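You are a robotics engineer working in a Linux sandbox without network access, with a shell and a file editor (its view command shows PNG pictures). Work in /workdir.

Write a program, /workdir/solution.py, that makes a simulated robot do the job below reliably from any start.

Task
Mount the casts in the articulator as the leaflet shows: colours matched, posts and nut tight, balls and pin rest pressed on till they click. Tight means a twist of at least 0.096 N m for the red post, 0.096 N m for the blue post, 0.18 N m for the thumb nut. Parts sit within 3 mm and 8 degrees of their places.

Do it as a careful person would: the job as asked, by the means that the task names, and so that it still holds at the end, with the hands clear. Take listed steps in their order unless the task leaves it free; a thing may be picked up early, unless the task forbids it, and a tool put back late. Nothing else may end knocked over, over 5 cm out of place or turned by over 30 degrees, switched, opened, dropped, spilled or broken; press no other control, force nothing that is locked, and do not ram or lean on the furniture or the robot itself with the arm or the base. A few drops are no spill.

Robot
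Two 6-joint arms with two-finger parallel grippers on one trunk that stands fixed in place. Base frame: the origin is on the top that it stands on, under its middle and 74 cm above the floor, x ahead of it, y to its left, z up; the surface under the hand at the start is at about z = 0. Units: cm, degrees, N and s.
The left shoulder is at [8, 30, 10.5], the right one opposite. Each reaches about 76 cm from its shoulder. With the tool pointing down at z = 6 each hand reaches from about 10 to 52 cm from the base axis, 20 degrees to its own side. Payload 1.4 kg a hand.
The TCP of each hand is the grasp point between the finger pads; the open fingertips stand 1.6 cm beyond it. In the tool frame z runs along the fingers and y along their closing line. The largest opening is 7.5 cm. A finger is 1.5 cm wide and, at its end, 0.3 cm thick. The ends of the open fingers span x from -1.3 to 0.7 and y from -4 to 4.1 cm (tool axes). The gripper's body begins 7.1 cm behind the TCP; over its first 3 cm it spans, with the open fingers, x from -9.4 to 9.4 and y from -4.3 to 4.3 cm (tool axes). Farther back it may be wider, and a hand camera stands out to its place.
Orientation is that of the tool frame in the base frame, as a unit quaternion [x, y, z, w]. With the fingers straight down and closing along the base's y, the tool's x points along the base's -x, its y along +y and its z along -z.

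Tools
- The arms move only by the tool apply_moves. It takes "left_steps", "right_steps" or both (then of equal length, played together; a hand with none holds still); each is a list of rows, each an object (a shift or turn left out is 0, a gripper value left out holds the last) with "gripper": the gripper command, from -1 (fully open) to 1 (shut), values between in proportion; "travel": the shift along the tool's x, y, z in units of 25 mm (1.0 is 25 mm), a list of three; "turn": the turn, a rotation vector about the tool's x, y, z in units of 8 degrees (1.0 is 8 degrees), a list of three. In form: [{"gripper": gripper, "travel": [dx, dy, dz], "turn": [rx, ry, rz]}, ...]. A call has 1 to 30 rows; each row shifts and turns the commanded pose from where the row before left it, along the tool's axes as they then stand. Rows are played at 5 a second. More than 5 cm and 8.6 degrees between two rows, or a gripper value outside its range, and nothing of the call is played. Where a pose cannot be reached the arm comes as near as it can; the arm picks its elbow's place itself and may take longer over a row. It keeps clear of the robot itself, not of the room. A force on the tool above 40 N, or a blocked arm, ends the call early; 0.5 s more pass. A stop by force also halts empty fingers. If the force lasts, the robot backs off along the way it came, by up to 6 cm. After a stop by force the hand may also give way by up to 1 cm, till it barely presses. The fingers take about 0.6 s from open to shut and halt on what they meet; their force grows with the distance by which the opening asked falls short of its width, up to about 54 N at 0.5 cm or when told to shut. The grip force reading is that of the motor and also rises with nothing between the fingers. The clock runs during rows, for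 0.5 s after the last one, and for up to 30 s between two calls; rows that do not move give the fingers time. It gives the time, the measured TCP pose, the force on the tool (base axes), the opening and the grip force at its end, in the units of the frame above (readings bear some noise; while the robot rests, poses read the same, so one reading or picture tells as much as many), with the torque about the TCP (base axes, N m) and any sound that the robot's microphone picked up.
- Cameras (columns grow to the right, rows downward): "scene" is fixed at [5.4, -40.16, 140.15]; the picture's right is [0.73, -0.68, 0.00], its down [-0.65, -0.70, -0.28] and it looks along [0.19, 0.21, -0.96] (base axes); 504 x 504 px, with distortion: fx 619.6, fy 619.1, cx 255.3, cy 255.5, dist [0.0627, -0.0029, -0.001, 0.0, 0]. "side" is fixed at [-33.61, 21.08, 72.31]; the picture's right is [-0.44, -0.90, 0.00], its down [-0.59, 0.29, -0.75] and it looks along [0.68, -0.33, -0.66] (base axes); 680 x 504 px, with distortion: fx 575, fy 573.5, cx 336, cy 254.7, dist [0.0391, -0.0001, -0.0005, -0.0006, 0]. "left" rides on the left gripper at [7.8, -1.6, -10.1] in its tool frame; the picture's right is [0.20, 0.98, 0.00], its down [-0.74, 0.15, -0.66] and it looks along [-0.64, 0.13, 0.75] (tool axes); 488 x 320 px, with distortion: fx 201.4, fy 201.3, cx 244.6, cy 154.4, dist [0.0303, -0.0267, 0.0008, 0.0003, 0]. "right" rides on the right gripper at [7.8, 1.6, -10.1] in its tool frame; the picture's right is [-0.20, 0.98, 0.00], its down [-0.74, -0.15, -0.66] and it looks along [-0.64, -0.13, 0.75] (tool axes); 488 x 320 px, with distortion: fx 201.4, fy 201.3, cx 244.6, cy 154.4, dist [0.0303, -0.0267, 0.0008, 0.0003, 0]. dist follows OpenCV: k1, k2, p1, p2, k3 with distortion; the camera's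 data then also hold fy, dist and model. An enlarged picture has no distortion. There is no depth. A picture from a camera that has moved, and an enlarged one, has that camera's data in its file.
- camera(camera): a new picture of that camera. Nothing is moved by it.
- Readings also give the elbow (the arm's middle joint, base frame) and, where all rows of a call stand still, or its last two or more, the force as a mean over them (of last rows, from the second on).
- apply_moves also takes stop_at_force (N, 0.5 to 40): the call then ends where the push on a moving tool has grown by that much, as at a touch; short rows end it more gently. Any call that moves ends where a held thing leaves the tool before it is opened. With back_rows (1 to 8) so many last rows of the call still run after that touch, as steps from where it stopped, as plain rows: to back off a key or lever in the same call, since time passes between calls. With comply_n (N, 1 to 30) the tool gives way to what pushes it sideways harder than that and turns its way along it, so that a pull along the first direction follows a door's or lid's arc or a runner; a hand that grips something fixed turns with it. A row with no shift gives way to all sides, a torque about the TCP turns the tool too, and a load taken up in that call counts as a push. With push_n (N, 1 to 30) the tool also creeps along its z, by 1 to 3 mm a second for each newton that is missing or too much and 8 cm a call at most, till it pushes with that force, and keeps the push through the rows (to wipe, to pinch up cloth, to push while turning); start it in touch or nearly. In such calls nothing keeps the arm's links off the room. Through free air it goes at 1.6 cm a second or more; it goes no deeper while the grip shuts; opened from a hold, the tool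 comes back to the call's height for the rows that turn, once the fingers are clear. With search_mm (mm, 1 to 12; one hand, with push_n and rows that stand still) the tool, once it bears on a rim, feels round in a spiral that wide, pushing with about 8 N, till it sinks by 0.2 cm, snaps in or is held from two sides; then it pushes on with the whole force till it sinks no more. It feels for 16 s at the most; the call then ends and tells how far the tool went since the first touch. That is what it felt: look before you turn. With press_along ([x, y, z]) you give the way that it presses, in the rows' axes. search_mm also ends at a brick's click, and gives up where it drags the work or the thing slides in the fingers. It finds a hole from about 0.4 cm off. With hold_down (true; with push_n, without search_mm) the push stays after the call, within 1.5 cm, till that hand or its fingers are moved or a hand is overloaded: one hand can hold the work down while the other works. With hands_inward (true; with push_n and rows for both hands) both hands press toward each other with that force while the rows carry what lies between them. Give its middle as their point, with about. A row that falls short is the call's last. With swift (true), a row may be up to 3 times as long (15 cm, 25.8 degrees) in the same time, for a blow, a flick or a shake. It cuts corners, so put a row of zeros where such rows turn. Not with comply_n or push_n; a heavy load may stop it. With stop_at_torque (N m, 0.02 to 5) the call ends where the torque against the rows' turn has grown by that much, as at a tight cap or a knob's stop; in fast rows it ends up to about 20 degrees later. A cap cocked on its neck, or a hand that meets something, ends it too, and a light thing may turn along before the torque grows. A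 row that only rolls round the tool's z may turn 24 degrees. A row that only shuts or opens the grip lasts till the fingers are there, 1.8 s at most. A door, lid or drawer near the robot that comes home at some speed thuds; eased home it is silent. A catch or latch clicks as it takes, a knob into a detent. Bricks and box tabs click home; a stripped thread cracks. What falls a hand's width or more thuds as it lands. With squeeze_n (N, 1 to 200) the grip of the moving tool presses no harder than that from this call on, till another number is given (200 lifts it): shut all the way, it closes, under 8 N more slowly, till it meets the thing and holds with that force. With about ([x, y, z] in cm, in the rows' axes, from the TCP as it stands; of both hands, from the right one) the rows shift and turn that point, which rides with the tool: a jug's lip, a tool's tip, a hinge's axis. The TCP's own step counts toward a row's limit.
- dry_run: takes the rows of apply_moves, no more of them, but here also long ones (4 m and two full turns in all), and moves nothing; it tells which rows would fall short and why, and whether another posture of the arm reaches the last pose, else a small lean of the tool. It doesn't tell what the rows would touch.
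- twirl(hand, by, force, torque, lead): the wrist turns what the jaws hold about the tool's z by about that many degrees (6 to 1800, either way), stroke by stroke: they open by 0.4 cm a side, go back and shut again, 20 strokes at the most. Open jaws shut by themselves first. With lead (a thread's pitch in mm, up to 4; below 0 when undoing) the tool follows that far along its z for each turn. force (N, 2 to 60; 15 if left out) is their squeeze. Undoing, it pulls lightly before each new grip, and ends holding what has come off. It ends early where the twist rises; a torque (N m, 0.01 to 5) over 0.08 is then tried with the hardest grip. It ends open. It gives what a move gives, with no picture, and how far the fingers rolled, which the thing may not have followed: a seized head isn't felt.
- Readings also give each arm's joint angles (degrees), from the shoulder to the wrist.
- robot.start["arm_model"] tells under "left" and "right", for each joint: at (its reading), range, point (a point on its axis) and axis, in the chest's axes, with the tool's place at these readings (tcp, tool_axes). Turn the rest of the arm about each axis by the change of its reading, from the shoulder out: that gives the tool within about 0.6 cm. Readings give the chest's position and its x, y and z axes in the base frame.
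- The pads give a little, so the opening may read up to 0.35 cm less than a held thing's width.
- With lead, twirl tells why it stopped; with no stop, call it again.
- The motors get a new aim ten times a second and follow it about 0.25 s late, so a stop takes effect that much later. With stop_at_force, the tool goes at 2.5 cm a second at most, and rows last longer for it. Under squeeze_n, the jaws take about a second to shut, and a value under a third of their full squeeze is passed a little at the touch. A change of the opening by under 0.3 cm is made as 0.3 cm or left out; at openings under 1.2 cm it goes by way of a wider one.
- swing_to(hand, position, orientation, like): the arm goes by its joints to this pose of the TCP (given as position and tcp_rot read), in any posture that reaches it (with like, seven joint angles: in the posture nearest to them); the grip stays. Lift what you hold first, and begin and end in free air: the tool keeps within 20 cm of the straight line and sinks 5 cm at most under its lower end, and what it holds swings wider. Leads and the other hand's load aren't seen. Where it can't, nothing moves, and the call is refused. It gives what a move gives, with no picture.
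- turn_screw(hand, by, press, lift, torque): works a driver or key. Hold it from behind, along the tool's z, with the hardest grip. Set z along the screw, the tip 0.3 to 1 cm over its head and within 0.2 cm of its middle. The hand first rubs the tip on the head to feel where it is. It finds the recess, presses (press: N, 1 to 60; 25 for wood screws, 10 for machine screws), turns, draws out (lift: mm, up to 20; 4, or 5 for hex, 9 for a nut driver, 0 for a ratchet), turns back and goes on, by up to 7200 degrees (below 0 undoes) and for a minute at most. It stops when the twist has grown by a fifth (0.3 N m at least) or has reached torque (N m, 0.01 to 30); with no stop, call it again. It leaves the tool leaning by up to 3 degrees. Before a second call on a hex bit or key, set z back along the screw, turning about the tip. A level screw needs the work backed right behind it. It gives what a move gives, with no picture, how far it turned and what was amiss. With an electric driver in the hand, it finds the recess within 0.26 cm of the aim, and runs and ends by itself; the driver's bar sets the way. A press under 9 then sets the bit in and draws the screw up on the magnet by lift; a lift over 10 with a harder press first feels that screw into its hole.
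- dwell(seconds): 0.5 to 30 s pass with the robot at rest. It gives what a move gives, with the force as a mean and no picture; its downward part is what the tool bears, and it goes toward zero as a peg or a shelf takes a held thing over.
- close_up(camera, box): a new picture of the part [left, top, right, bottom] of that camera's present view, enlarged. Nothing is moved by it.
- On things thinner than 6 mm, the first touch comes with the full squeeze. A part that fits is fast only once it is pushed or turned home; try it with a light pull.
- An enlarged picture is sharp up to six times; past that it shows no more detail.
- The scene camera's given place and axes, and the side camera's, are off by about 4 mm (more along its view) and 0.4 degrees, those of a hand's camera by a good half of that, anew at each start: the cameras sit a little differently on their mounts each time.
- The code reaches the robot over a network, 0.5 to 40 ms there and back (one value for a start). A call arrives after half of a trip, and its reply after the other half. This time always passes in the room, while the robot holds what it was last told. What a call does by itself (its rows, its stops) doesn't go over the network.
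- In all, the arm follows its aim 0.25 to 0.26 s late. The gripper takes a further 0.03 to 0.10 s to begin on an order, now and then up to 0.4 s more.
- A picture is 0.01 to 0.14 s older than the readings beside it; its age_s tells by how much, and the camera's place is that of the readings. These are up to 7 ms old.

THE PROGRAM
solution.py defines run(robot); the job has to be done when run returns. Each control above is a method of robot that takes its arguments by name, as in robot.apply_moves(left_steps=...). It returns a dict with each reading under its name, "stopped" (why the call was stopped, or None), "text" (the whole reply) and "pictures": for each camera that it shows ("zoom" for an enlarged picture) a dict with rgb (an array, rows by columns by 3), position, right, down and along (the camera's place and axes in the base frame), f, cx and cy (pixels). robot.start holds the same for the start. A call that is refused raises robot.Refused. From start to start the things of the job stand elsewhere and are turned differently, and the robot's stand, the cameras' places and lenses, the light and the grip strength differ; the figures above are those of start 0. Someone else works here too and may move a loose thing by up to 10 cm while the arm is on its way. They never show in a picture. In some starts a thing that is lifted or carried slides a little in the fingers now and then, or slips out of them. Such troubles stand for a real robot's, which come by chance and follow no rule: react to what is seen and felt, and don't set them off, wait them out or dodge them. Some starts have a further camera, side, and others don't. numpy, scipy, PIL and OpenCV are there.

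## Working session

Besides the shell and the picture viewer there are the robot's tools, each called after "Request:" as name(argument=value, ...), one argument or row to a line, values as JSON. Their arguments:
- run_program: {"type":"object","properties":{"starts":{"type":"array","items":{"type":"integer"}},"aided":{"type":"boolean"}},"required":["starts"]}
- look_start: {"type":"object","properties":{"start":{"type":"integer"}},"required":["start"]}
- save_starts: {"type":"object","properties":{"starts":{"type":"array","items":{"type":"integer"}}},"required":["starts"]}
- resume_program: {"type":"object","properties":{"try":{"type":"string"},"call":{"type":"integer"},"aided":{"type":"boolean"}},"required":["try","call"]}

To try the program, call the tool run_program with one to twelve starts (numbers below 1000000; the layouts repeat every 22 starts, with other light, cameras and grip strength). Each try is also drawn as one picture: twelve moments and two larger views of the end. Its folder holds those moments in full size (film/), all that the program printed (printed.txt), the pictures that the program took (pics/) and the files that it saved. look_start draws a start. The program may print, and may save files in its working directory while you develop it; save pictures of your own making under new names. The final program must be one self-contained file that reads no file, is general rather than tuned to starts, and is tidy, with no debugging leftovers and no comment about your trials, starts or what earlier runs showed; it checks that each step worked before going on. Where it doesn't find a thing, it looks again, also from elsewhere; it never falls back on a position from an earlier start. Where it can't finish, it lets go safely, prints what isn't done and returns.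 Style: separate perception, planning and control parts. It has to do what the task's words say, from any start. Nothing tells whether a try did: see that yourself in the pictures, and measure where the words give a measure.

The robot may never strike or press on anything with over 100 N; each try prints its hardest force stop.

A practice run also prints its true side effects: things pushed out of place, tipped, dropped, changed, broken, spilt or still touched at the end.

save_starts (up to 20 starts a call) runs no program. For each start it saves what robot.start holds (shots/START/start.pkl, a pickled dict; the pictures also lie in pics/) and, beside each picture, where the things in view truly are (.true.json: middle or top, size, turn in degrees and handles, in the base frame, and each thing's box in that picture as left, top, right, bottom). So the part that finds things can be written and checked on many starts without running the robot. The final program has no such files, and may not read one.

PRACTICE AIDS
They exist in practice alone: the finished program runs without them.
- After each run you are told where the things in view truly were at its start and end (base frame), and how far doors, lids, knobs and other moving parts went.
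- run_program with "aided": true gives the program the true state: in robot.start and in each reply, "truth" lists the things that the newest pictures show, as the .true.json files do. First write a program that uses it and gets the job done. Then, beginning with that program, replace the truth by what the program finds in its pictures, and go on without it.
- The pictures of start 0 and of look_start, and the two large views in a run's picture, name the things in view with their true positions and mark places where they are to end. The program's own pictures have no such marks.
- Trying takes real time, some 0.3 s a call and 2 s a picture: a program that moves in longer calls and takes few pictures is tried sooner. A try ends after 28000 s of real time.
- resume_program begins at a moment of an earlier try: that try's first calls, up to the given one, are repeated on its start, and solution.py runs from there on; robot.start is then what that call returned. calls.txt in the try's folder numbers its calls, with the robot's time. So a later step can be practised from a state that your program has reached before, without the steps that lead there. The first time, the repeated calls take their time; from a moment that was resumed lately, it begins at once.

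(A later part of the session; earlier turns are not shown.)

```bash
cd /workdir && cat src/f_planner.py src/f_steps.py
```

```text
# ======================================================================================
# Planning: grips and moves
# ======================================================================================

PAD = np.array([(x, 0, z) for z in np.arange(1.6, -1.6, -0.1) for x in np.arange(0.5, max(-1.5, -2.3 + 0.81 * z) - 0.01, -0.1)])


@dataclass
class Grip:
    """A pose of the tool in a part's frame, the part's width between the pads, and a penalty."""
    pose: np.ndarray
    width: float
    cost: float = 0.0
    spare: float = 1.3

    @property
    def opening(self):
        return min(self.width + self.spare, FULL_OPENING)


def grips_at(centre, heights, width, yaws=(0,), tilts=range(-50, 51, 10), cost=0.0):
    """Grips whose pads close on an upright line of a part, between two heights.

    At yaw 0 they close along the part's y. A tilt turns the tool about its closing line.
    """
    out = []
    for tilt in tilts:
        lean = DOWN @ rot(tilt * DEG * Y)
        pad = PAD @ lean.T
        lift = heights[0] - pad[:, 2].min()
        ahead = -pad[pad[:, 2] + lift < heights[1] + 0.01, 0].mean() if tilt else 0.0
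        out += [Grip(flat_pose(*centre, yaw * DEG) @ pose((ahead, 0, lift), lean), width, cost) for yaw in yaws]
    return out


def side_grips(heights, width):
    """Grips on a round part that lies on its side, with the fingertips just clear of the table."""
    out = []
    for tilt in (45, 50, 55, 60, 70, 80, 90, 100, 110, 120, 130, 135):
        for side in (1, -1):
            lean = DOWN @ rot(side * tilt * DEG * Y)
            pad = PAD @ lean.T
            ahead = -side * (width / 2 - 0.2 - (-side * pad[:, 0]).max())
            touching = pad[np.abs(pad[:, 0] + ahead) < 0.1, 2]
            lift = max(np.mean(heights) - touching.mean(), (heights[0] - pad[:, 2].min()) if tilt < 90 else -np.inf)
            out.append(Grip(pose((ahead, 0, lift), lean), width, 0.3))
    return out


def tip_presses(centre, radius):
    """Poses in which the nearly shut fingertips bear on a ball, or with radius 0 on a flat top."""
    out = []
    for tilt in range(-20, 21, 5):
        lean = DOWN @ rot(tilt * DEG * Y)
        tip = (-0.25 - 0.75 * np.sign(tilt) * (radius == 0), 0, 1.6 + 0.9 * radius)
        out.append(Grip(pose(centre - lean @ tip, lean), 0.0, abs(tilt) / 10, 0.6))
    return out


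def both_ways(*yaws):
    return [yaw + half for yaw in yaws for half in (0, 180)]


def cast_grips(heights):
    slanted = [g for s in (-1, 1) for g in grips_at((-0.51 * s, 0.14), heights, 6.5, both_ways(52 * s), cost=0.5)]
    return grips_at((0, 0), heights, 5.6, both_ways(0)) + grips_at((0, 1.4), heights, 6.65, both_ways(90), cost=0.5) + slanted


ANY_YAW = range(0, 360, 15)
GRIPS = {
    "red post": grips_at((0, 0), (4.2, 6.7), 1.8, tilts=range(-70, 71, 10)) + side_grips((4.2, 6.7), 1.8),
    "beam": grips_at((0, 0), (0.15, 1.0), 2.2),
    "red ball": grips_at((0, 0), (0.25, 1.3), 1.8) + side_grips((0.15, 1.3), 1.8),
    "green plate": grips_at((0, 0), (0.2, 1.0), 5.6, ANY_YAW),
    "pin rest": grips_at((0, 0), (0.25, 1.2), 3.0),
    "lower cast": cast_grips((0.9, 2.3)),
    "wax bite": grips_at((0, -0.2), (0.15, 1.0), 5.1, both_ways(0)) + grips_at((0, 0.9), (0.15, 1.0), 6.6, both_ways(90), cost=0.5),
    "upper cast": cast_grips((2.0, 3.7)),
    "upper arm": grips_at((0, 2.6), (0.45, 1.2), 2.4, both_ways(90)),
    "incisal pin": grips_at((0, 0), (10.0, 11.6), 1.4, tilts=range(-70, 71, 10)) + side_grips((10.0, 11.6), 1.4),
    "thumb nut": grips_at((0, 0), (0.3, 1.6), 2.8),
}
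GRIPS.update({"blue post": GRIPS["red post"], "blue ball": GRIPS["red ball"], "orange plate": GRIPS["green plate"]})


def lies(T):
    return abs(T[2, 2]) < 0.5


def alike(name, T):
    """The turns about its own z that leave a part at the pose T as it is; on its side, y ends level."""
    if name not in ROUND_PARTS:
        yaws = np.array([0, np.pi][:1 + (name == "beam")])
    elif lies(T):
        yaws = np.arctan2(T[2, 1], T[2, 0]) + np.array([0, np.pi])
    else:
        yaws = np.array(ANY_YAW) * DEG - yaw_of(T)
    return pose(rotation=rot(yaws[:, None] * Z))


def solid_box(solid):
    """The centre, half sizes and corner radius of a box around a solid."""
    halves = np.ptp(solid.corners, axis=0) / 2
    corners = np.abs(solid.corners - solid.centre)[:, :2]
    rounding = max(r for r in np.linspace(0, halves[:2].min(), 9)
                   if norm(np.maximum(corners - halves[:2] + r, 0)).max() < r + 0.06)
    return solid.centre, halves, rounding


def box_balls(centre, halves, rounding):
    radius = max(halves.min(), 0.6)
    inner = np.maximum(halves - radius, 0)
    places = np.array(list(itertools.product(*(np.linspace(-h, h, int(np.ceil(h / radius)) + 1) for h in inner))))
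    flat = np.maximum(np.abs(places[:, :2]) - halves[:2] + rounding, 0)
    excess = np.maximum(norm(flat) - max(rounding - radius, 0), 0) * (rounding > radius)
    places[:, :2] -= np.sign(places[:, :2]) * unit(flat) * excess[:, None]
    return np.c_[centre + places, np.full(len(places), radius)]


BOXES = {name: [solid_box(s) for s in shape.solids] for name, shape in SHAPES.items()}
BALLS = {name: np.vstack([box_balls(*box) for box in boxes]) for name, boxes in BOXES.items()}


class Planner:
    """Finds postures, routes and grips that keep clear of everything that is known."""

    def __init__(self, belief, eyes):
        self.belief, self.eyes, self.working = belief, eyes, None
        self.obstacles = [(pose((0, 0, 40)), (4, 4, 40), 4), (pose((0, 0, 5)), (6, 6, 6), 6)]

    def held(self, side):
        return [n for n in SHAPES if n in self.belief.frames and self.belief.root(n) == side]

    def load(self, side):
        """Balls that fill what a hand holds, in tool axes."""
        loads = [placed_balls(self.belief.frames[n].pose, BALLS[n]) for n in self.held(side)]
        return np.vstack(loads) if loads else None

    def room(self, side, moved=None, with_other_arm=True):
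        """What one arm has to keep clear of; moved gives other poses (or None) for some things."""
        poses = {n: self.belief.pose(n) for n in SHAPES if n in self.belief.frames and self.belief.root(n) is None}
        poses.update(moved or {})
        boxes = [(T @ pose(centre), halves, rounding) for n, T in poses.items() if T is not None
                 for centre, halves, rounding in BOXES[n]]
        for other, hand in self.belief.hands.items():
            boxes.append((pose(hand.chain.foot + (0, 0, 0.5)), (4.2, 10.5, 1.0), 0.5))
            if other != side:
                boxes.append((pose(hand.chain.foot + (0, 0, 7)), (6, 6, 8), 6))
            if other != side and with_other_arm:
                balls = arm_balls(hand, other, hand.joints, self.eyes.openings[other])
                boxes += [(pose(b[:3]), (b[3] + 1,) * 3, b[3] + 1) for b in balls[balls[:, 3] > 0.75]]
        return Room(boxes + self.obstacles)

    def clearance(self, side, room, joints, opening, load=None, table=0.0):
        balls = arm_balls(self.belief.hands[side], side, joints, opening, load)
        own = Room([(pose(self.belief.hands[side].chain.foot + (0, 0, 6)), (5, 5, 8), 5)])
        return np.minimum(room.clearance(balls, table), own.clearance(balls[:, 12:], np.inf))

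    def route(self, side, goal, opening):
        """Postures that lead the arm, with what it holds, to the posture goal."""
        hand, room, load = self.belief.hands[side], self.room(side), self.load(side)

        def draw(random):
            for reach in (0.15, 0.3, 0.5, 0.9, 1.3):
                low, high = np.minimum(hand.joints, goal) - reach, np.maximum(hand.joints, goal) + reach
                yield from hand.chain.within(random.uniform(low, high, (60, 6)), 3 * DEG)

        for margin in (2.5, 1.2):
            route = find_route(hand.joints, goal, lambda q: self.clearance(side, room, q, opening, load), draw, margin)
            if route is not None:
                return np.array(route)
        raise Trouble(f"the {side} arm finds no free way")

    def eased(self, side, T):
        """The posture for a pose, with the tool leaning outward as far as the wrist needs it."""
        hand = self.belief.hands[side]
        axis = unit(np.cross(T[:3, 3] - hand.chain.foot, Z))
        joints, slack = hand.joints_for(np.array([turned(T, rot(a * DEG * axis), T[:3, 3]) for a in range(0, 50, 3)]))
        return joints[np.argmax(slack > 2 * DEG)] if slack.max() > 2 * DEG else None

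    def tool_costs(self, side, tools, openings, room, lift):
        """How bad each pose of the tool is for a hand that comes to it from above; inf where it won't do."""
        hand = self.belief.hands[side]
        costs = np.full(len(tools), np.inf)
        use = np.flatnonzero(tools[:, 2, 2] < -0.2)
        if not len(use):
            return costs
        ways = [hand.joints_for(shifted(tools[use], height * Z)) for height in (0, lift)]
        slack = np.min([s for _, s in ways], 0)
        for opening in np.unique(openings[use][slack > 1.5 * DEG]):
            pick = np.flatnonzero((slack > 1.5 * DEG) & (openings[use] == opening))
            low, high = (q[pick] for q, _ in ways)
            free = self.clearance(side, room, low, opening, table=0.45)
            for share in (0.5, 1):
                still = free > 0.15
                if still.any():
                    free[still] = np.minimum(free[still], self.clearance(side, room, (low + share * (high - low))[still], opening))
            costs[use[pick]] = np.where(free > 0.15, 0.5 / free.clip(0.1) + 6 * DEG / slack[pick], np.inf)
        return costs + np.arccos(-tools[:, 2, 2].clip(-1, 1)) / (40 * DEG)

    def grip_costs(self, side, name, grips, T, lift, among=None):
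        """For each grip on a part at the pose T: how bad it is, and the best turn of it about the part."""
        turns = alike(name, T)
        among = np.arange(len(grips)) if among is None else np.flatnonzero(among)
        tools = T @ turns @ np.array([grips[k].pose for k in among])[:, None]
        openings = np.repeat([grips[k].opening for k in among], len(turns))
        costs = np.full((len(grips), len(turns)), np.inf)
        room = self.room(side, {name: T}, with_other_arm=False)
        costs[among] = self.tool_costs(side, tools.reshape(-1, 4, 4), openings, room, lift).reshape(len(among), -1)
        return costs.min(1) + [g.cost / 2 for g in grips], turns[costs.argmin(1)]

    def viewpoint(self, side, target, roll, distance=10):
        """A free posture from which a hand's camera sees a point, with the tool rolled by that much."""
        hand, room = self.belief.hands[side], self.room(side, with_other_arm=False)
        outward = np.arctan2(*(target - hand.chain.foot)[1::-1])
        for farther, lean in itertools.product((0, 4, 8, 14, 20), (10, 20, 30, 0, 40, 50, -10)):
            R = rot(outward * Z) @ rot(-lean * DEG * Y) @ DOWN @ rot(roll * DEG * Z)
            joints, slack = hand.joints_for(pose(target - R @ (2, 0, distance + farther), R))
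            if slack > 3 * DEG and self.clearance(side, room, joints[None], FULL_OPENING)[0] > 4:
                return joints
        return None

    def aside(self, side, joints, opening):
        """A free posture like this one, but with the camera swung round the tool for a second view."""
        hand = self.belief.hands[side]
        rolls = np.outer(np.array([55, 45, 35]) * DEG, [1, -1]).ravel() * np.sign(hand.joints[5] - joints[5] + 1e-6)
        postures = joints + np.outer(rolls, np.eye(6)[5])
        free = self.clearance(side, self.room(side), postures, opening, self.load(side))
        fine = (free > 1.2) & (hand.chain.slack(postures) > 1.5 * DEG)
        return postures[fine.argmax()] if fine.any() else None

    def approach(self, name, grips):
        """The hand and the grip that come best to just over a part, or None."""
        raised = [replace(g, pose=shifted(g.pose, 0.6 * Z)) for g in grips]
        ways = {side: self.grip_costs(side, name, raised, self.belief.pose(name), 0.5) for side in SIDES}
        side = min(SIDES, key=lambda s: ways[s][0].min() + self.change_cost(s))
        costs, turns = ways[side]
        k = costs.argmin()
        return (side, replace(grips[k], pose=turns[k] @ grips[k].pose)) if np.isfinite(costs[k]) else None

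    def change_cost(self, side):
        return 0.0 if side == self.working else 0.5

    def sweep(self, name, T, grips):
        """The hand, the grip and the angle of the longest clockwise stroke that turns a part at T."""
        yaws = -np.arange(0, 720, 6) * DEG
        turns = pose(rotation=rot(yaws[:, None] * Z))
        strokes = []
        for side, grip in itertools.product(SIDES, grips):
            room = self.room(side, {name: T}, with_other_arm=False)
            costs = self.tool_costs(side, T @ turns[:60] @ grip.pose, np.full(60, grip.opening), room, 0.6)
            fine = np.tile(costs < 4.5, 2)
            for first in np.flatnonzero(fine[:60] & ~np.roll(fine, 1)[:60]):
                count = np.argmin(fine[first:])
                worth = min(count, 34) * (1 - 0.12 * (costs[(first + np.arange(count)) % 60].mean() + self.change_cost(side)))
                first, count = first + max(count - 34, 0) // 2, min(count, 34)
                strokes.append((worth, side, replace(grip, pose=turns[first] @ grip.pose), (count - 1) * 6 * DEG))
        return max(strokes, key=lambda s: s[0])[1:] if strokes else None

    def free_spots(self, name):
        """Places on the table (x, y) with room for a part and the hand."""
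        spots = np.array([(x, y) for x in range(14, 52, 3) for y in range(-45, 46, 3)], float)
        size = SHAPES[name].radius
        balls = np.c_[spots, np.full(len(spots), 1.0), np.full(len(spots), size)][:, None]
        free = np.minimum(*(self.room(side, {name: None}, False).clearance(balls, np.inf) for side in SIDES))
        return spots[free > 2.5], free[free > 2.5]

    def transfer(self, name, goal, lift, drop):
        """The legs that take a part to its goal: one, or two with a rest on the table between them."""
        T, grips = self.belief.pose(name), GRIPS[name]
        takes = {side: self.grip_costs(side, name, grips, T, lift) for side in SIDES}
        gives = {side: self.grip_costs(side, name, grips, goal, drop) for side in SIDES}

        def leg(side, take, give, to):
            costs = take[0] + give[0]
            k = costs.argmin()
            return Leg(side, replace(grips[k], pose=take[1][k] @ grips[k].pose), to @ give[1][k] @ inverse(take[1][k]), costs[k])

        plans = [[leg(side, takes[side], gives[side], goal)] for side in SIDES]

        def cost(plan):
            return sum(one.cost for one in plan) + RELAY_COST * (len(plan) - 1) + self.change_cost(plan[0].side)

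        spots, free = self.free_spots(name)
        for first, second in sorted(itertools.product(SIDES, SIDES), key=lambda p: takes[p[0]][0].min() + gives[p[1]][0].min()):
            floor = takes[first][0].min() + gives[second][0].min() + RELAY_COST + 2
            awkward = sum(np.abs(norm(spots - self.belief.hands[side].chain.foot[:2]) - 34) for side in (first, second))
            order = np.argsort(awkward - 4 * free + 0.1 * norm(spots - goal[:2, 3]))
            for spot in spread_out(spots[order], 7, 5):
                if min(map(cost, plans)) <= floor + 1:
                    break
                for rest in resting_poses(name, T, spot):
                    put = self.grip_costs(first, name, grips, rest, 1.5, np.isfinite(takes[first][0]))
                    if np.isfinite(put[0].min()):
                        again = self.grip_costs(second, name, grips, rest, 1.5, np.isfinite(gives[second][0]))
                        plans.append([leg(first, takes[first], put, rest), leg(second, again, gives[second], goal)])
        best = min(plans, key=cost)
        return best if np.isfinite(cost(best)) else None


RELAY_COST = 3.0


@dataclass
class Leg:
    """One carry: the hand, its grip, the pose to put the part in, and how awkward all that is."""
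    side: str
    grip: Grip
    goal: np.ndarray
    cost: float


def spread_out(spots, apart, count):
    """The first few of the spots that lie this far apart."""
    out = []
    for spot in spots:
        if len(out) < count and all(norm(spot - other) >= apart for other in out):
            out.append(spot)
    return out


def lying_pose(name, x, y, yaw):
    """A round part on its side, with its middle over (x, y) and its top towards yaw."""
    shape = SHAPES[name]
    T = pose((x, y, 0), rot(yaw * Z) @ rot((87.6 if name == "incisal pin" else 90) * DEG * Y)) @ pose(-shape.centre)
    return shifted(T, -carry(T, shape.corners)[:, 2].min() * Z)


def resting_poses(name, T, spot):
    """The poses in which a part that is now at T may be left at a spot on the table."""
    yaws = np.arange(0, 360, 45) * DEG
    standing = [flat_pose(*spot, yaw) for yaw in yaws[:1 if name in ROUND_PARTS else 4 if name == "beam" else 8]]
    lying = [lying_pose(name, *spot, yaw) for yaw in yaws]
    return lying if name == "incisal pin" else standing + lying * bool(lies(T) and name in ROUND_PARTS)


# ======================================================================================
# Planning: the leaflet's steps
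# ======================================================================================


@dataclass
class Step:
    """How one part goes on. Heights are measured from its seat, which is given in the base's frame."""
    name: str
    seat: tuple
    onto: tuple
    entry: float
    rest: float = 0.0
    falls: float = 0.25
    lift: float = 1.5
    squeeze: float = 20.0
    finish: str = ""


STEPS = [
    Step("red post", (-5.5, 5.8, 1.5), ("base",), 1.2, 0.42, lift=2.0, squeeze=25, finish="screw"),
    Step("blue post", (5.5, 5.8, 1.5), ("base",), 1.2, 0.42, lift=2.0, squeeze=25, finish="screw"),
    Step("beam", (0, 5.8, 8.3), ("base", "red post", "blue post"), 2.0, squeeze=30),
    Step("red ball", (-5.5, 5.8, 9.3), ("red post", "beam"), 1.0, 0.2, 0.55, squeeze=35, finish="press"),
    Step("blue ball", (5.5, 5.8, 9.3), ("blue post", "beam"), 1.0, 0.2, 0.55, squeeze=35, finish="press"),
    Step("green plate", (0, 0, 1.5), ("base",), 0.6),
    Step("pin rest", (0, -6.8, 1.5), ("base",), 0.7, 0.2, finish="press"),
    Step("lower cast", (0, 0, 2.5), ("green plate",), 0.6),
    Step("wax bite", (0, 0.55, 5.8), ("lower cast",), 0.5, squeeze=4),
    Step("upper cast", (0, 0, 6.4), ("wax bite", "lower cast"), 0.7),
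    Step("orange plate", (0, 0, 10.15), ("upper cast",), 0.6),
    Step("upper arm", (0, 0, 10.75), ("orange plate", "red ball", "blue ball"), 2.1, squeeze=40),
    Step("incisal pin", (0, -6.8, 2.7), ("upper arm",), 9.6, lift=3.5, squeeze=30),
    Step("thumb nut", (0, 0, 11.95), ("orange plate", "upper arm"), 1.2, 0.42, finish="screw"),
]
SEATS = {"base": np.eye(4)} | {step.name: pose(step.seat) for step in STEPS}
```

```bash
cd /workdir && cat src/g_arm.py src/h_skills.py
```

```text
# ======================================================================================
# Control: moving one arm
# ======================================================================================

FRICTION = np.array([0.15, 0.33, 0.33, 0.33, 0.22, 0.18]) * DEG
STIFFNESS = np.array([80, 80, 80, 10, 10, 10]) * 100.0


class Trouble(Exception):
    """A step that did not work out."""


def rows_between(A, B, shift=4.8, turn=8.4 * DEG):
    """Rows of apply_moves that take the commanded pose from A to B."""
    distance, angle = gap(A, B)
    way = between(A, B, np.linspace(0, 1, int(max(distance / shift, angle / turn)) + 2))
    return [{"travel": (s[:3] / 2.5).tolist(), "turn": (s[3:] / (8 * DEG)).tolist()}
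            for s in step_of(inverse(way[:-1]) @ way[1:])]


class Arm:
    """Moves one hand to true poses, in spite of the errors of its readings and of friction."""

    def __init__(self, robot, side, belief, eyes):
        self.robot, self.side, self.belief, self.eyes = robot, side, belief, eyes
        self.hand = belief.hands[side]
        self.chain, self.reading = self.hand.chain, robot.start
        self.aim, self.droop = reading_pose(robot.start, side), np.zeros(6)
        self.aim_known = False

    @property
    def pose(self):
        return self.hand.pose

    @property
    def opening(self):
        return self.reading[f"{self.side}_grip_width"]

    @property
    def force(self):
        return np.array(self.reading.get(f"{self.side}_mean force", self.reading[f"{self.side}_contact_force"]))

    def call(self, control, **arguments):
        self.reading = getattr(self.robot, control)(**arguments)
        for side in SIDES:
            self.belief.follow(side, reading_pose(self.reading, side))
            self.eyes.openings[side] = self.reading[f"{side}_grip_width"]
        if self.reading["stopped"] or "out of reach" in self.reading["text"]:
            self.lose_aim()
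        return self.reading

    def lose_aim(self):
        """After a stop or a control that moves by itself, the commanded pose is only roughly known."""
        self.aim, self.aim_known = self.chain.forward(self.hand.joints + self.droop), False

    def regain_aim(self):
        if not self.aim_known:
            self.aim = self.chain.forward(self.chain.within(self.hand.joints + self.droop))
            self.call("swing_to", hand=self.side, position=self.aim[:3, 3].tolist(),
                      orientation=Rotation.from_matrix(self.aim[:3, :3]).as_quat().tolist())
            self.aim_known = True

    def command(self, postures, gripper=None, **options):
        """Command these postures one after the other; tells whether all of them were played."""
        aims = [self.aim, *self.chain.forward(self.chain.within(np.array(postures)))]
        rows = [(row, b) for a, b in zip(aims, aims[1:]) for row in rows_between(a, b)]
        for first in range(0, len(rows), 30):
            steps = [row if gripper is None else dict(row, gripper=gripper) for row, _ in rows[first:first + 30]]
            self.aim = aims[-1]
            if self.call("apply_moves", **{f"{self.side}_steps": steps}, **options)["stopped"]:
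                return False
        return True

    def _lead(self, goal):
        """The readings at which the joints are truly at goal, and how far the command must lead them."""
        way = goal - self.hand.joints - self.hand.play
        goal = goal - np.clip(self.hand.play - 5 * way, -self.hand.PLAY, self.hand.PLAY)
        return goal, self.droop + np.clip(2.3 * (goal - self.hand.joints), -FRICTION, FRICTION)

    def travel(self, route, opening=None):
        """Follow a route of postures through free air."""
        self.regain_aim()
        way = np.vstack([route[:1]] + [joint_way(a, b, 0.5)[1:] for a, b in zip(route, route[1:])])
        poses = self.chain.forward(way)
        steps = step_of(inverse(poses[:-1]) @ poses[1:])
        effort = np.r_[0, np.cumsum(np.maximum(norm(steps[:, :3]) / 4.2, norm(steps[:, 3:]) / (7.6 * DEG)) + 1e-6)]
        paces = np.convolve(np.ones(int(effort[-1]) + 1), (0.3, 0.4, 0.3))
        marks = np.cumsum(paces) * effort[-1] / paces.sum()
        postures = np.array([np.interp(marks, effort, column) for column in way.T]).T
        lead = self.droop + np.clip(np.diff(postures, axis=0, prepend=way[:1]), -FRICTION, FRICTION)
        if not self.command(postures + lead, None if opening is None else gripper_value(opening)):
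            raise Trouble(f"the {self.side} arm was stopped on its way: {self.reading['stopped']}")

    def glide(self, T, pace=1.0, learn=True, **options):
        """Move straight to the true pose T, by pace cm a row at most."""
        distance, angle = gap(self.pose, T)
        count = int(max(distance / pace, angle / (4 * DEG))) + 1
        way = self.hand.joints_for(between(self.pose, T, np.arange(1, count + 1) / count))[0]
        goal, lead = self._lead(way[-1])
        done = self.command(way + (goal - way[-1]) + lead, **options)
        if done and learn:
            self.droop += 0.45 * np.clip(goal - self.hand.joints, -0.6 * DEG, 0.6 * DEG)
        return done

    def trace(self, way, **options):
        """Follow true poses that lie a row apart."""
        postures = self.hand.joints_for(way)[0]
        return self.command(postures[1:] + self.droop + np.clip(2 * np.diff(postures, axis=0), -FRICTION, FRICTION), **options)

    def bear_down(self, T, at, force):
        """Aim at the true pose T, and so far beyond it that a point of the tool pushes down with that force."""
        joints = self.hand.joints_for(T)[0]
        give = -force * self.chain.rates(joints + self.hand.joint_errors(joints), at)[2] / STIFFNESS
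        return self.command([joints + self.droop + give] * 2)

    def settle(self, T, at=(0, 0, 0), within=(0.06, 0.15), tries=5, pace=1.0):
        """Glide till a point of the tool is where T puts it, within a level and an upright tolerance."""
        for _ in range(tries):
            miss = point(T, at) - point(self.pose, at)
            if norm(miss[:2]) < within[0] and abs(miss[2]) < within[1] and gap(self.pose, T)[1] < 0.8 * DEG:
                return True
            if not self.glide(T, pace):
                raise Trouble(f"the {self.side} hand met something: {self.reading['stopped']}")
        return False

    def fingers(self, opening, **options):
        return self.call("apply_moves", **{f"{self.side}_steps": [{"gripper": gripper_value(opening)}]}, **options)


def gripper_value(opening):
    return float(np.clip(1 - 2 * opening / FULL_OPENING, -1, 1))
# ======================================================================================
# Control: taking, placing, screwing and pressing
# ======================================================================================

PARKED = np.array([-50, -30, 110, 75, 90, 0]) * DEG
PITCH = 0.1
SCREW_GRIPS = {name: grips_at((0, 0), heights, width, tilts=range(-20, 21, 5)) for name, heights, width in (
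    ("red post", (4.2, 6.7), 1.8), ("blue post", (4.2, 6.7), 1.8), ("thumb nut", (0.3, 1.6), 2.8))}
PRESSES = {"red ball": tip_presses(1.88 * Z, 0.7), "blue ball": tip_presses(1.88 * Z, 0.7), "pin rest": tip_presses(1.2 * Z, 0)}
TIP = (-0.25, 0, 1.6)
PECKS = 0.14 * np.array([(0, 0), (0, 0), (1, 0), (-1, 0), (0, 1), (0, -1), (2, 0), (-2, 0), (1, 1), (-1, -1), (1, -1), (-1, 1)])


class Bench:
    """The robot at its table, with the skills that the job is made of."""

    def __init__(self, robot):
        self.belief = Belief()
        for side in SIDES:
            chain = Chain(robot.start["arm_model"][side], np.array(robot.start["chest position"]))
            self.belief.add_hand(side, chain, reading_pose(robot.start, side))
        self.eyes = Eyes(robot, self.belief)
        self.planner = Planner(self.belief, self.eyes)
        self.arms = {side: Arm(robot, side, self.belief, self.eyes) for side in SIDES}
        self.calibrated = set()

    def go(self, arm, joints, opening=None):
        if joints is None:
            raise Trouble(f"the {arm.side} arm does not reach there")
        arm.travel(self.planner.route(arm.side, joints, max(arm.opening, opening or 0)), opening)
        for name in self.planner.held(arm.side):
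            self.loosen_in_hand(name, (0.02, 0.005, 0.02), (0.1, 0.5, 0.1))

    def park(self, arm):
        if norm(arm.hand.joints - PARKED) > 5 * DEG:
            self.go(arm, PARKED)

    def use(self, side):
        """Get one arm ready for work: the other one out of its way, and its own errors measured."""
        arm = self.arms[side]
        self.park(self.arms[SIDES[side == "left"]])
        self.planner.working = side
        if side not in self.calibrated:
            self.calibrate(arm)
        return arm

    def calibrate(self, arm):
        for roll in (0, 60, -60):
            joints = self.planner.viewpoint(arm.side, point(self.belief.pose("base"), SHAPES["base"].centre), roll)
            if joints is not None:
                self.go(arm, joints, FULL_OPENING)
                self.eyes.look(arm.side, ["base"])
        self.calibrated.add(arm.side)

    def loosen_in_hand(self, name, shift, turn):
        """Allow for a slide of a held part, given along the tool's axes."""
        back = adjoint(inverse(self.belief.frames[name].pose))
        self.belief.loosen(name, back @ spread(shift, turn) @ back.T)

    def reach_for(self, arm, name, grip, lift):
        """Bring the open fingers around a part, looking at it on the way."""
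        def aim(height=0.0):
            return shifted(self.belief.pose(name) @ grip.pose, height * Z)

        over = self.corners(name)[:, 2].max() - carry(aim(), PAD)[:, 2].min()
        above = self.planner.eased(arm.side, aim(over + 2.5))
        aside = self.planner.aside(arm.side, above, grip.opening)
        if aside is not None:
            self.go(arm, aside, grip.opening)
            self.eyes.look(arm.side, [name])
        self.go(arm, self.planner.eased(arm.side, aim(over + 2.5)), grip.opening)
        self.eyes.look(arm.side, [name])
        arm.glide(aim(max(min(lift, over + 0.4), 0.6)), 1.5)
        self.eyes.look(arm.side, [name])
        arm.settle(aim(), within=(0.12, 0.1))
        self.eyes.look(arm.side, [name])
        arm.settle(aim(), within=(0.15, 0.12))

    def take(self, arm, step, grip, lift):
        name = step.name
        self.reach_for(arm, name, grip, lift)
        arm.fingers(0, squeeze_n=step.squeeze)
        if abs(arm.opening - grip.width) > 0.6:
            raise Trouble(f"the fingers missed the {name}")
        self.belief.hang(name, arm.side)
        self.loosen_in_hand(name, (0.04, 0.15, 0.03), (1.5, 0.7, 3.0))
        arm.glide(shifted(arm.pose, lift * Z))
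        self.eyes.look(arm.side, [name])

    def tool_for(self, name, T):
        """Where the hand has to be for the part that it holds to be at T."""
        return T @ inverse(self.belief.frames[name].pose)

    def watch(self, arm, name, onto, wide=False):
        """Look at a held part and at what it goes onto."""
        foot = self.belief.pose(name)[:3, 3]
        around = foot + level(circle(10.0 if wide else 3.0), -min(foot[2], 5.0 if wide else 1.5))
        return self.eyes.look(arm.side, [name, *onto], np.vstack([self.corners(name), around]))

    def corners(self, name):
        return carry(self.belief.pose(name), SHAPES[name].corners)

    def hold_at(self, arm, name, T, within=0.06, tries=3):
        return arm.settle(self.tool_for(name, T), self.belief.frames[name].pose[:3, 3], (within, 0.15), tries)

    def line_up(self, arm, name, onto, goal, height):
        """Hold a part that high over its goal, till the cameras agree."""
        for attempt in range(4):
            self.hold_at(arm, name, shifted(goal(), height * Z))
            self.watch(arm, name, onto)
            if attempt == 0:
                self.eyes.look("scene", [name, *onto], np.vstack([self.corners(name), self.corners("base")]))
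            miss = step_of(inverse(goal()) @ self.belief.pose(name))
            if norm(miss[:2]) < 0.08 and norm(miss[3:]) < 1.2 * DEG:
                return

    def height(self, name, goal):
        return self.belief.pose(name)[2, 3] - goal()[2, 3]

    def sink(self, arm, step, goal, aside):
        """Lower a part under a light push till it stops; returns its height then."""
        name, stalls = step.name, 0
        height = self.height(name, goal)
        while height > step.rest + 0.1:
            inside = height < step.entry - 0.3
            here = (self.belief.pose(name)[:3, 3] - goal()[:3, 3]) * (1, 1, 0)
            stride = (0.5 if stalls else 1.5) if inside else max(height - step.entry, 0) + 0.5
            target = (here / 2 if inside else aside) + max(height - stride, step.rest - 0.3) * Z
            arm.glide(self.tool_for(name, shifted(goal(), target)), 0.3, learn=False)
            self.loosen_in_hand(name, 0.02, 0.5)
            self.watch(arm, name, step.onto)
            before, height = height, self.height(name, goal)
            stalls = stalls + 1 if height > before - 0.1 else 0
            held_up = height > target[2] + 0.3 and abs(height - step.entry) < 0.2
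            if held_up or stalls > (2 if inside and height > step.rest + step.falls else 0):
                break
        return height

    def lower(self, arm, step, goal):
        """Line a held part up over its goal and lower it; where it lands on a rim, try around that spot."""
        name = step.name
        self.go(arm, self.planner.eased(arm.side, self.tool_for(name, shifted(goal(), (step.entry + 2.5) * Z))))
        self.watch(arm, name, step.onto, wide=True)
        arm.glide(self.tool_for(name, shifted(goal(), (step.entry + 0.7) * Z)))
        self.watch(arm, name, step.onto, wide=True)
        for peck in PECKS:
            away = unit((goal()[:3, 3] - self.belief.pose(f"{arm.side} camera")[:3, 3]) * (1, 1, 0))
            aside = peck[0] * away + peck[1] * np.cross(Z, away)
            self.line_up(arm, name, step.onto, lambda: shifted(goal(), aside), step.entry + 0.3)
            height = self.sink(arm, step, goal, aside)
            if height < step.rest + step.falls:
                return
            if abs(height - step.entry) < 0.3:
                self.belief.insist(name, "base", inverse(self.belief.pose("base")) @ shifted(self.belief.pose(name), (step.entry - 0.05 - height) * Z), (9, 9, 0.1), 90)
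            arm.glide(shifted(arm.pose, (step.entry + 0.4 - height) * Z), learn=False)
        raise Trouble(f"the {name} does not go on")

    def set_down(self, arm, name, T):
        """Stand or lay a held part on the table."""
        self.go(arm, self.planner.eased(arm.side, self.tool_for(name, shifted(T, 2.0 * Z))))
        self.watch(arm, name, ())
        self.hold_at(arm, name, shifted(T, 0.8 * Z), 0.2, 2)
        for depth in (0.3, 0.7, 1.1):
            arm.glide(self.tool_for(name, shifted(T, -depth * Z)), 0.3, learn=False)
            if self.height(name, lambda: T) > 0.3 - depth:
                break
        self.belief.insist(name, None, shifted(self.belief.pose(name), -self.height(name, lambda: T) * Z), (9, 9, 0.08), 90)

    def let_go(self, arm, name, grip, parent, T):
        """Open the fingers, so that the part comes to rest at the height and the lean of the pose T."""
        belief = self.belief
        arm.fingers(grip.opening)
        belief.hang(name, parent)
        fall = max(belief.pose(name)[2, 3] - T[2, 3], 0)
        belief.frames[name].pose = shifted(belief.frames[name].pose, -fall * Z)
        belief.loosen(name, spread((0.1, 0.1, 0.06 + fall / 2), (1.5, 1.5, 2.0 * (name not in ROUND_PARTS))))
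        self.rise(arm, self.corners(name)[:, 2].max() - carry(arm.pose, PAD)[:, 2].min() + 1.0)

    def rise(self, arm, height):
        joints = self.planner.eased(arm.side, shifted(arm.pose, height * Z))
        arm.glide(shifted(arm.pose, height * Z) if joints is None else arm.hand.true_pose(joints))

    def seat(self, step):
        """Where a part belongs: on what it goes onto, as that truly stands."""
        base, under = self.belief.pose("base"), step.onto[0]
        foot = np.add(step.seat, step.entry * Z)
        astray = point(self.belief.pose(under) @ inverse(SEATS[under]), foot) - point(base, foot)
        if under in ROUND_PARTS:
            astray = point(self.belief.pose(under), (0, 0, foot[2] - SEATS[under][2, 3])) - point(base, foot)
        return shifted(base @ SEATS[step.name], astray * (1, 1, 0))

    def mount(self, step):
        name = step.name
        legs = self.planner.transfer(name, self.seat(step), step.lift, step.entry + 0.7)
        if legs is None:
            raise Trouble(f"no hand can bring the {name} to its place")
        for leg in legs:
            arm = self.use(leg.side)
            self.take(arm, step, leg.grip, step.lift if leg is legs[0] else 1.5)
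            if leg is not legs[-1]:
                self.set_down(arm, name, leg.goal)
                self.let_go(arm, name, leg.grip, None, leg.goal)
                self.rest_on_table(name, leg.goal)
                self.eyes.look(arm.side, [name])
        turn = pose(rotation=rot(yaw_of(inverse(self.seat(step)) @ leg.goal) * Z))
        self.lower(arm, step, lambda: self.seat(step) @ turn)
        self.let_go(arm, name, leg.grip, "base", shifted(self.seat(step), step.rest * Z))
        self.eyes.look(arm.side, [name, *step.onto], self.corners(name))

    def rest_on_table(self, name, like):
        """Take in that a part has the height and the lean of the pose like."""
        T = self.belief.pose(name)
        T = pose((*T[:2, 3], like[2, 3]), rot(yaw_of(T @ inverse(like)) * Z) @ like[:3, :3])
        self.belief.put(name, None, T, spread(0.01, 0.1))
        self.belief.stir(name, 0.3, 3)

    def screw(self, step):
        """Turn a part down its thread stroke by stroke, till the hardest grip slips on it."""
        name = step.name

        def axis():
            return self.belief.pose("base") @ pose(np.add(step.seat, (0, 0, self.above_seat(step))))

        side, grip, angle = self.planner.sweep(name, axis(), SCREW_GRIPS[name])
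        arm = self.use(side)
        self.reach_for(arm, name, replace(grip, pose=inverse(self.belief.pose(name)) @ axis() @ grip.pose), 0.6)
        turned_by = 0
        while turned_by < 4.3 * 2 * np.pi:
            arm.fingers(0, squeeze_n=200 if turned_by + angle > 3.8 * 2 * np.pi else 20)
            fractions = np.linspace(0, 1, int(angle / (8 * DEG)) + 2)
            way = axis() @ pose(np.outer(fractions * angle * PITCH / (2 * np.pi) + 0.08, -Z), rot(np.outer(fractions * angle, -Z))) @ grip.pose
            arm.trace(way)
            turned_by += angle
            arm.fingers(grip.opening)
            arm.trace(shifted(way[::-1], 0.1 * Z))
            self.belief.loosen(name, spread((0.01, 0.01, 0.08), (0.2, 0.2, 0)))
            self.belief.loosen("base", spread((0.05, 0.05, 0), (0, 0, 0.5)))
            self.watch(arm, name, step.onto)
            arm.settle(axis() @ grip.pose, within=(0.15, 0.15), tries=2)
        self.rise(arm, 4.5 if "post" in name else 2.5)

    def press(self, step):
        """Press a part down with the fingertips, harder and harder till it clicks."""
        name = step.name
        side, grip = self.planner.approach(name, PRESSES[name])
        arm = self.use(side)

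        def aim(height):
            return shifted(self.belief.pose(name) @ grip.pose, height * Z)

        self.go(arm, self.planner.eased(side, aim(2.5)), grip.opening)
        self.eyes.look(side, [name, *step.onto], self.corners(name))
        for height in (0.5, 0.3):
            arm.settle(aim(height), TIP, (0.1, 0.15), 3)
            self.eyes.look(side, [name, *step.onto], self.corners(name))
        clicked = False
        for force in range(0, 37, 4):
            went = arm.bear_down(aim(-0.2), TIP, force)
            clicked = "heard" in arm.reading and bool(arm.reading["heard"])
            if clicked or not went:
                break
        arm.regain_aim()
        self.rise(arm, 2.5)
        if not clicked:
            raise Trouble(f"the {name} did not click")
        self.belief.put(name, "base", pose(step.seat), spread(0.03, (0.5, 0.5, 0)))

    def above_seat(self, step):
        return self.belief.relative(step.name, "base")[0][2, 3] - step.seat[2]
```

```bash
cd /workdir && cat dev/spy.py dev/tr.py dev/x1.py dev/x2.py dev/lg.sh dev/view.py dev/env.py dev/feas.py
```

```text
# ---- dev harness
import pickle, time, os, json, sys, types
np.set_printoptions(precision=2,suppress=True,linewidth=200)
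LONG={'base':'articulator base','beam':'cross beam','green plate':'green mounting plate','orange plate':'orange mounting plate','red ball':'red hinge ball','blue ball':'blue hinge ball','board':'parts board'}
SHORT={v:k for k,v in LONG.items()}
U6=np.r_[1,1,1,DEG,DEG,DEG]
class Spy:
    n=0; t=0; truth={}; pics=0
    def __init__(s,robot): s.__dict__['r']=robot; s.__dict__['start']=robot.start; s.__dict__['Refused']=robot.Refused; Spy.note(robot.start)
    def proxy(s,start): s.__dict__['start']=start; return s
    @staticmethod
    def note(r):
        Spy.t=r.get('time_s',Spy.t)
        for t in r.get('truth') or []: Spy.truth[SHORT.get(t['name'],t['name'])]=t
    def __getattr__(s,name):
        def f(**k):
            Spy.n+=1; r=getattr(s.r,name)(**k); Spy.note(r)
            extra={a:b for a,b in r.items() if not(a.startswith(('left_','right_','chest')) or a in('text','pictures','time_s','truth') or 'joints allow' in a or b is None)}
            if extra and name not in('camera','close_up'): log('    >',name,extra)
            return r
        return f
def log(*a):
    with open('log.txt','a') as f: print(f'[{Spy.n} {Spy.t:.0f}s]',*a,file=f)
def truth_pose(n,t=None):
    t=t or Spy.truth[n]; R=rot(t['yaw']*DEG*Z)
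    if t['tilt']>45: R=R@rot(90*DEG*Y)
    return pose(np.array(t['centre'])-R@SHAPES[n].centre,R)
def overlay(pic,items,others=(),up=2):
    im=cv2.resize(pic.rgb[:,:,::-1].astype(np.uint8),None,fx=up,fy=up,interpolation=cv2.INTER_CUBIC)
    for k,(s,T) in enumerate(items):
        o=visible_outline(pic,s,T,items[:k]+items[k+1:]+list(others))
        for p,r in zip(o.pixels,o.rim): cv2.circle(im,tuple(np.round(((p+.5)*up-.5)*16).astype(int)),9,(0,255,0) if r else (0,255,255),-1,cv2.LINE_AA,4)
    return im
_study=Eyes.study
def study(self,picture,camera,names):
    _reg(); os.makedirs('looks',exist_ok=True); b=self.belief; fr=camera+' camera'
    state=pickle.dumps((b,self.openings,self.viewpoints)); before={n:b.relative(n,fr)[0] for n in b.frames if n in SHAPES}
    t=time.process_time(); fits=_study(self,picture,camera,names); t=time.process_time()-t
    log(f'    look {camera[0]}',' | '.join(f"{n} m{f.match:.2f} l{f.length:.0f} d{norm(point(f.pose,SHAPES[n].centre)-point(before[n],SHAPES[n].centre)):.2f}" for n,f in fits.items() if n in names or n=='base'))
    back=inverse(b.pose(fr))
    cv2.imwrite(f'looks/{Spy.n:04d}.png',picture.rgb[:,:,::-1].astype(np.uint8))
    pickle.dump(dict(state=state,camera=camera,names=names,fits=fits,focal=picture.focal,centre=picture.centre,read=picture.read_pose,truth=dict(Spy.truth),hands=self.arms_in(camera),after={n:back@b.pose(n) for n in before}),open(f'looks/{Spy.n:04d}.pkl','wb'))
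    return fits
Eyes.study=study
def _reg():
    m=types.ModuleType('sol'); m.__dict__.update(globals()); sys.modules['sol']=m
    for v in list(globals().values()):
        if isinstance(v,type) and v.__module__ in(__name__,'sol'): v.__module__='sol'
class Pk(pickle.Pickler):
    def persistent_id(s,o): return 'robot' if isinstance(o,Spy) else None
def checkpoint(job,tag):
    _reg()
    for l in job.eyes.lenses.values(): l._gradients={}
    Pk(open(f'cp_{tag}.pkl','wb')).dump((job,Spy.n,Spy.truth)); log('CHECKPOINT',tag,'call',Spy.n)
def restore(robot,path):
    _reg()
    u=type('U',(pickle.Unpickler,),{'persistent_load':lambda s,p:robot})(open(path,'rb'))
    job,Spy.n,Spy.truth=u.load(); return job
def seed_from_truth(job,start):
    import glob
    for f in glob.glob(f'/workdir/shots/{start}/pics/*.true.json'):
        for t in json.load(open(f))['things']: Spy.truth.setdefault(SHORT.get(t['name'],t['name']),t)
    a,b=(np.array(Spy.truth[n]['centre']) for n in('red post','blue post'))
    Spy.truth.setdefault('board',dict(centre=[b[0],b[1],2.1],yaw=np.arctan2(*(b-a)[1::-1])/DEG,tilt=0))
    for n,t in Spy.truth.items():
        if n in SHAPES:
            T=truth_pose(n); T[2,3]={'red post':.8,'blue post':.8,'incisal pin':1.2}.get(n,.9 if t['tilt']>45 else 0)
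            A=adjoint(inverse(pose((0,0,0),T[:3,:3])))
            job.belief.put(n,None,T,A@spread((.2,.2,.01),(.1,.1,0 if n in ROUND_PARTS and t['tilt']<45 else 1.5))@A.T+(spread(0,(2,2,0)) if n=='incisal pin' else 0))
        else: job.planner.obstacles.append((flat_pose(*t['centre'][:2],t['yaw']*DEG,t['centre'][2]),np.array(t['size'])/2+1,0))
def fresh(robot,path,done):
    """a new Bench from the truth kept in a checkpoint; the first `done` steps are mounted"""
    restore(robot,path); J=Bench(robot.proxy(start_of(start_number()))); seed_from_truth(J,start_number())
    for s in STEPS[:done]: J.belief.put(s.name,'base',pose(s.seat),spread(.05,(.5,.5,.5*(s.name not in ROUND_PARTS))))
    for a in J.arms.values(): a.call('dwell',seconds=.5); a.lose_aim()
    return J
def start_of(n): return pickle.load(open(f'/workdir/shots/{n}/start.pkl','rb'))
def start_number():
    n=int(os.getcwd().split('start')[-1].split('_')[0]); return {6:50,7:51}.get(n%22,n%22)
def errs(job,*names):
    for n in names:
        t=Spy.truth[n]; T=job.belief.pose(n)
        log('  truth',n,t['centre'],'yaw',t['yaw'],'tilt',t['tilt'],t.get('foot_top_z'),'belief',point(T,SHAPES[n].centre),'yaw %.1f tilt %.1f'%(yaw_of(T)/DEG,np.arccos(min(1,T[2,2]))/DEG))
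def state(arm,tag=''):
    r=arm.reading; s=arm.side
    log(' ',tag,'pos',arm.pose[:3,3],'aim-read',arm.aim[:3,3]-reading_pose(r,s)[:3,3],'F',arm.force,'T',r[s+'_wrist_torque'],'w',arm.opening,'gf',r[s+'_gripper_force'],'q',(arm.hand.joints/DEG).round(0))
_reg()
DEPTH=[0]
def brief(v):
    if isinstance(v,(Arm,)): return v.side
    if isinstance(v,Step): return v.name
    if isinstance(v,Grip): return 'grip(tilt %.0f)'%(np.arccos(-v.pose[2,2].clip(-1,1))/DEG*np.sign(v.pose[2,0]+1e-9))
    if isinstance(v,Leg): return f'leg({v.side} {brief(v.grip)} {v.goal[:3,3]} c{v.cost:.1f})'
    if isinstance(v,(float,np.floating)): return '%.2f'%v
    if isinstance(v,(list,tuple)): return '['+' '.join(map(brief,v))+']'
    if isinstance(v,(str,int,bool)) or v is None: return str(v)
    return '.'
def traced(cls,name,after=None,quiet=False):
    f=getattr(cls,name)
    def g(self,*a,**k):
        if not quiet: log('|'*DEPTH[0]+name,*map(brief,a))
        DEPTH[0]+=1
        try: r=f(self,*a,**k)
        except Trouble as e: log('|'*DEPTH[0]+'TROUBLE in',name,e); raise
        finally: DEPTH[0]-=1
        if after: after(self,r,*a,**k)
        return r
    setattr(cls,name,g)
def seat_err(J,name):
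    t=Spy.truth.get(name); B=truth_pose('base'); B[2,3]=0; s=[s for s in STEPS if s.name==name][0]
    c=point(inverse(B),t['centre']); T=J.belief.relative(name,'base')[0]
    log(f"   = {name}: true xy {c[:2]-s.seat[:2]-SHAPES[name].centre[:2]} z {t['foot_top_z']} yaw {wrap((t['yaw']-Spy.truth['base']['yaw'])*DEG)/DEG:.0f} tilt {t['tilt']} | belief {T[:3,3]-s.seat} yaw {yaw_of(T)/DEG:.1f} tilt {np.arccos(min(1,T[2,2]))/DEG:.1f}")
def _glide(arm,r,T,*a,**k):
    if k.get('learn')==False: log('   glide: miss',arm.pose[:3,3]-T[:3,3],'F',arm.force,*[(Spy.truth[n]['foot_top_z'][0],Spy.truth[n]['tilt']) for n in SHAPES if n in arm.belief.frames and arm.belief.root(n)==arm.side])
def _call(arm,r,control,*a,**k):
    if arm.aim_known and control=='apply_moves':
        W=np.r_[r[arm.side+'_contact_force'],np.array(r[arm.side+'_wrist_torque'])*100]
        with open('lag.txt','a') as f: print(*(arm.chain.solve(arm.aim)[0]-arm.hand.joints),*(arm.chain.rates(arm.hand.joints).T@W/100),*(arm.hand.joints),file=f)
traced(Arm,'call',_call,True); traced(Arm,'glide',_glide,True)
traced(Arm,'fingers',lambda arm,r,*a,**k:log('   fingers',arm.opening,r[arm.side+'_gripper_force'],k),True)
traced(Arm,'trace',lambda arm,r,*a,**k:log('   trace Tz',arm.reading[arm.side+'_wrist_torque'][2],'w',arm.opening),True)
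traced(Planner,'transfer',lambda s,r,*a:log('   plan',brief(r)),True); traced(Planner,'sweep',lambda s,r,*a:log('   sweep',brief(r)),True)
traced(Bench,'calibrate',lambda J,r,arm:log('   cal',arm.hand.values[:3],arm.hand.values[3:11]/DEG,'mount',J.belief.frames[arm.side+' camera'].pose[:3,3]))
traced(Bench,'reach_for',lambda J,r,arm,name,grip,lift:errs(J,name),True)
traced(Bench,'take',lambda J,r,arm,step,grip,lift:log('   in hand',step_of(J.belief.frames[step.name].pose@grip.pose)/U6))
traced(Bench,'line_up',lambda J,r,arm,name,onto,goal,h:seat_err(J,name),True)
traced(Bench,'lower',lambda J,r,arm,step,goal:seat_err(J,step.name))
traced(Bench,'let_go',None,True); traced(Bench,'set_down',lambda J,r,arm,name,T:errs(J,name)); traced(Bench,'sink',lambda J,r,arm,step,g,aside:log('   sank to %.2f'%r,aside,'true',Spy.truth[step.name]['foot_top_z'][0],Spy.truth[step.name]['tilt']),True)
traced(Bench,'mount',lambda J,r,step:seat_err(J,step.name)); traced(Bench,'press',lambda J,r,step:seat_err(J,step.name)); traced(Arm,'bear_down',lambda arm,r,T,at,f:log('   bear',f,point(arm.pose,at)-point(T,at),arm.force),True); traced(Bench,'screw',lambda J,r,step:seat_err(J,step.name))
def look_at(J,tag):
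    p=J.eyes.picture('scene',carry(J.belief.pose('base'),np.array([[-8,-9,0],[8,9,14],[8,-9,0],[-8,9,14.]])),1); cv2.imwrite(f'scene_{tag}.png',p.rgb[:,:,::-1].astype(np.uint8))

def steps(J,ks):
    for k in ks:
        s=STEPS[k]; J.mount(s); checkpoint(J,f'm{k}')
        if s.finish: getattr(J,s.finish)(s); checkpoint(J,f'f{k}')
        look_at(J,k)
def _sur(b,r,name,*a):
    if r>SURPRISING: log('     surprise',name,'%.0f'%r)
traced(Belief,'surprise',_sur,True)
def run(robot):
    robot=Spy(robot); J=Bench(robot); seed_from_truth(J,start_number())
    for k,s in enumerate(STEPS[:4]):
        J.mount(s); checkpoint(J,f'm{k}')
        if s.finish=='screw': J.screw(s); checkpoint(J,f'f{k}')
def run(robot):
    robot=Spy(robot); J=fresh(robot,'/workdir/runs/024_start16/cp_m10.pkl',11)
    steps(J,range(11,14))
#!/bin/bash
# lg.sh run [from pattern] [to pattern]: short log ; V=1 for glides, V=2 also looks
f=$(ls -d /workdir/runs/$1*|head -1)/log.txt
case ${V:-0} in 0) x="     look \|CHECKP\|glide:\|bear \|fingers \||take\||lower\|surprise\|trace";; 1) x="     look \|CHECKP";; *) x=CHECKP;; esac
sed -n "/${2:-.}/,/${3:-NOTHING}/p" $f | grep -v "$x" | cut -c1-${W:-150}
"""view.py run call[,call..] [cols] [raw]: overlays of saved looks -> pics/m1.png"""
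import sys,glob
src=''.join(open(f).read() for f in sorted(glob.glob('/workdir/src/*.py')))+open('/workdir/dev/spy.py').read()
exec(compile(src,'sol','exec'))
sys.path.insert(0,'/workdir/dev')
from rect import tile,out
def load_look(run,n):
    d=pickle.load(open(f'/workdir/runs/{run}/looks/{n:04d}.pkl','rb')); R=d['read']
    d['pic']=Picture(dict(rgb=cv2.imread(f'/workdir/runs/{run}/looks/{n:04d}.png')[:,:,::-1],f=d['focal'],cx=d['centre'][0]+.5,cy=d['centre'][1]+.5,position=R[:3,3],right=R[:3,0],down=R[:3,1],along=R[:3,2]))
    return d
def looks_of(run): return sorted(int(f[-8:-4]) for f in glob.glob(f'/workdir/runs/{run}/looks/*.png'))
if __name__=='__main__':
    run=sys.argv[1]; have=looks_of(run); ns=[]
    for a in sys.argv[2].split(','):
        lo,hi=(a.split('-')*2)[:2]; ns+=[n for n in have if int(lo)<=n<=int(hi)]
    cols=int(sys.argv[3]) if len(sys.argv)>3 else 3; ims=[]
    for n in ns:
        d=load_look(run,n); up=1.6 if cols<=2 else 1.08 if cols==3 else .82
        if d['camera']=='scene': up*=.66
        im=overlay(d['pic'],[] if len(sys.argv)>4 else [(SHAPES[k],f.pose) for k,f in d['fits'].items()],[(hand_shape(w) if isinstance(w,float) else w,T) for w,T in d['hands']],up)
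        cv2.putText(im,str(n),(4,16),0,.55,(255,0,255),2); ims.append(im)
    out(tile(ims,cols))
import sys,glob
src=''.join(open(f).read() for f in sorted(glob.glob('/workdir/src/*.py')))+open('/workdir/dev/spy.py').read()
exec(compile(src,'sol','exec'))
sys.path.insert(0,'/workdir/dev')
from rect import tile,out
from env import *
class R0:
    def __init__(s,n): s.start=pickle.load(open(f'/workdir/shots/{n}/start.pkl','rb'))
class J0:
    def __init__(s,n):
        Spy.truth={}; r=R0(n); s.belief=b=Belief(); st=r.start
        for k in SIDES: b.add_hand(k,Chain(st['arm_model'][k],np.array(st['chest position'])),reading_pose(st,k))
        s.eyes=Eyes(r,b); s.planner=Planner(b,s.eyes); seed_from_truth(s,n)
LAY=[0,1,2,3,4,5,50,51]+list(range(8,22))
if __name__=='__main__':
  for n in ([int(a) for a in sys.argv[1:]] or LAY):
    J=J0(n); b=J.belief; B=b.pose('base'); row=[]; t=time.time()
    for s in STEPS:
        G=B@pose(s.seat)
        if s.name not in b.frames: row.append(s.name+' ??')
        else:
            p=J.planner.transfer(s.name,G,s.lift,s.entry+.6)
            row.append(''.join(w[0] for w in s.name.split())+':'+('---- '+str(b.pose(s.name)[:2,3].round()) if p is None else '+'.join(f'{l.side[0]}{l.cost:.0f}' for l in p)))
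        b.put(s.name,'base',pose(s.seat),spread(.1,1))
    print(n,B[:2,3].round(),round(yaw_of(B)/DEG),' '.join(row),'%.0fs'%(time.time()-t),flush=True)
```

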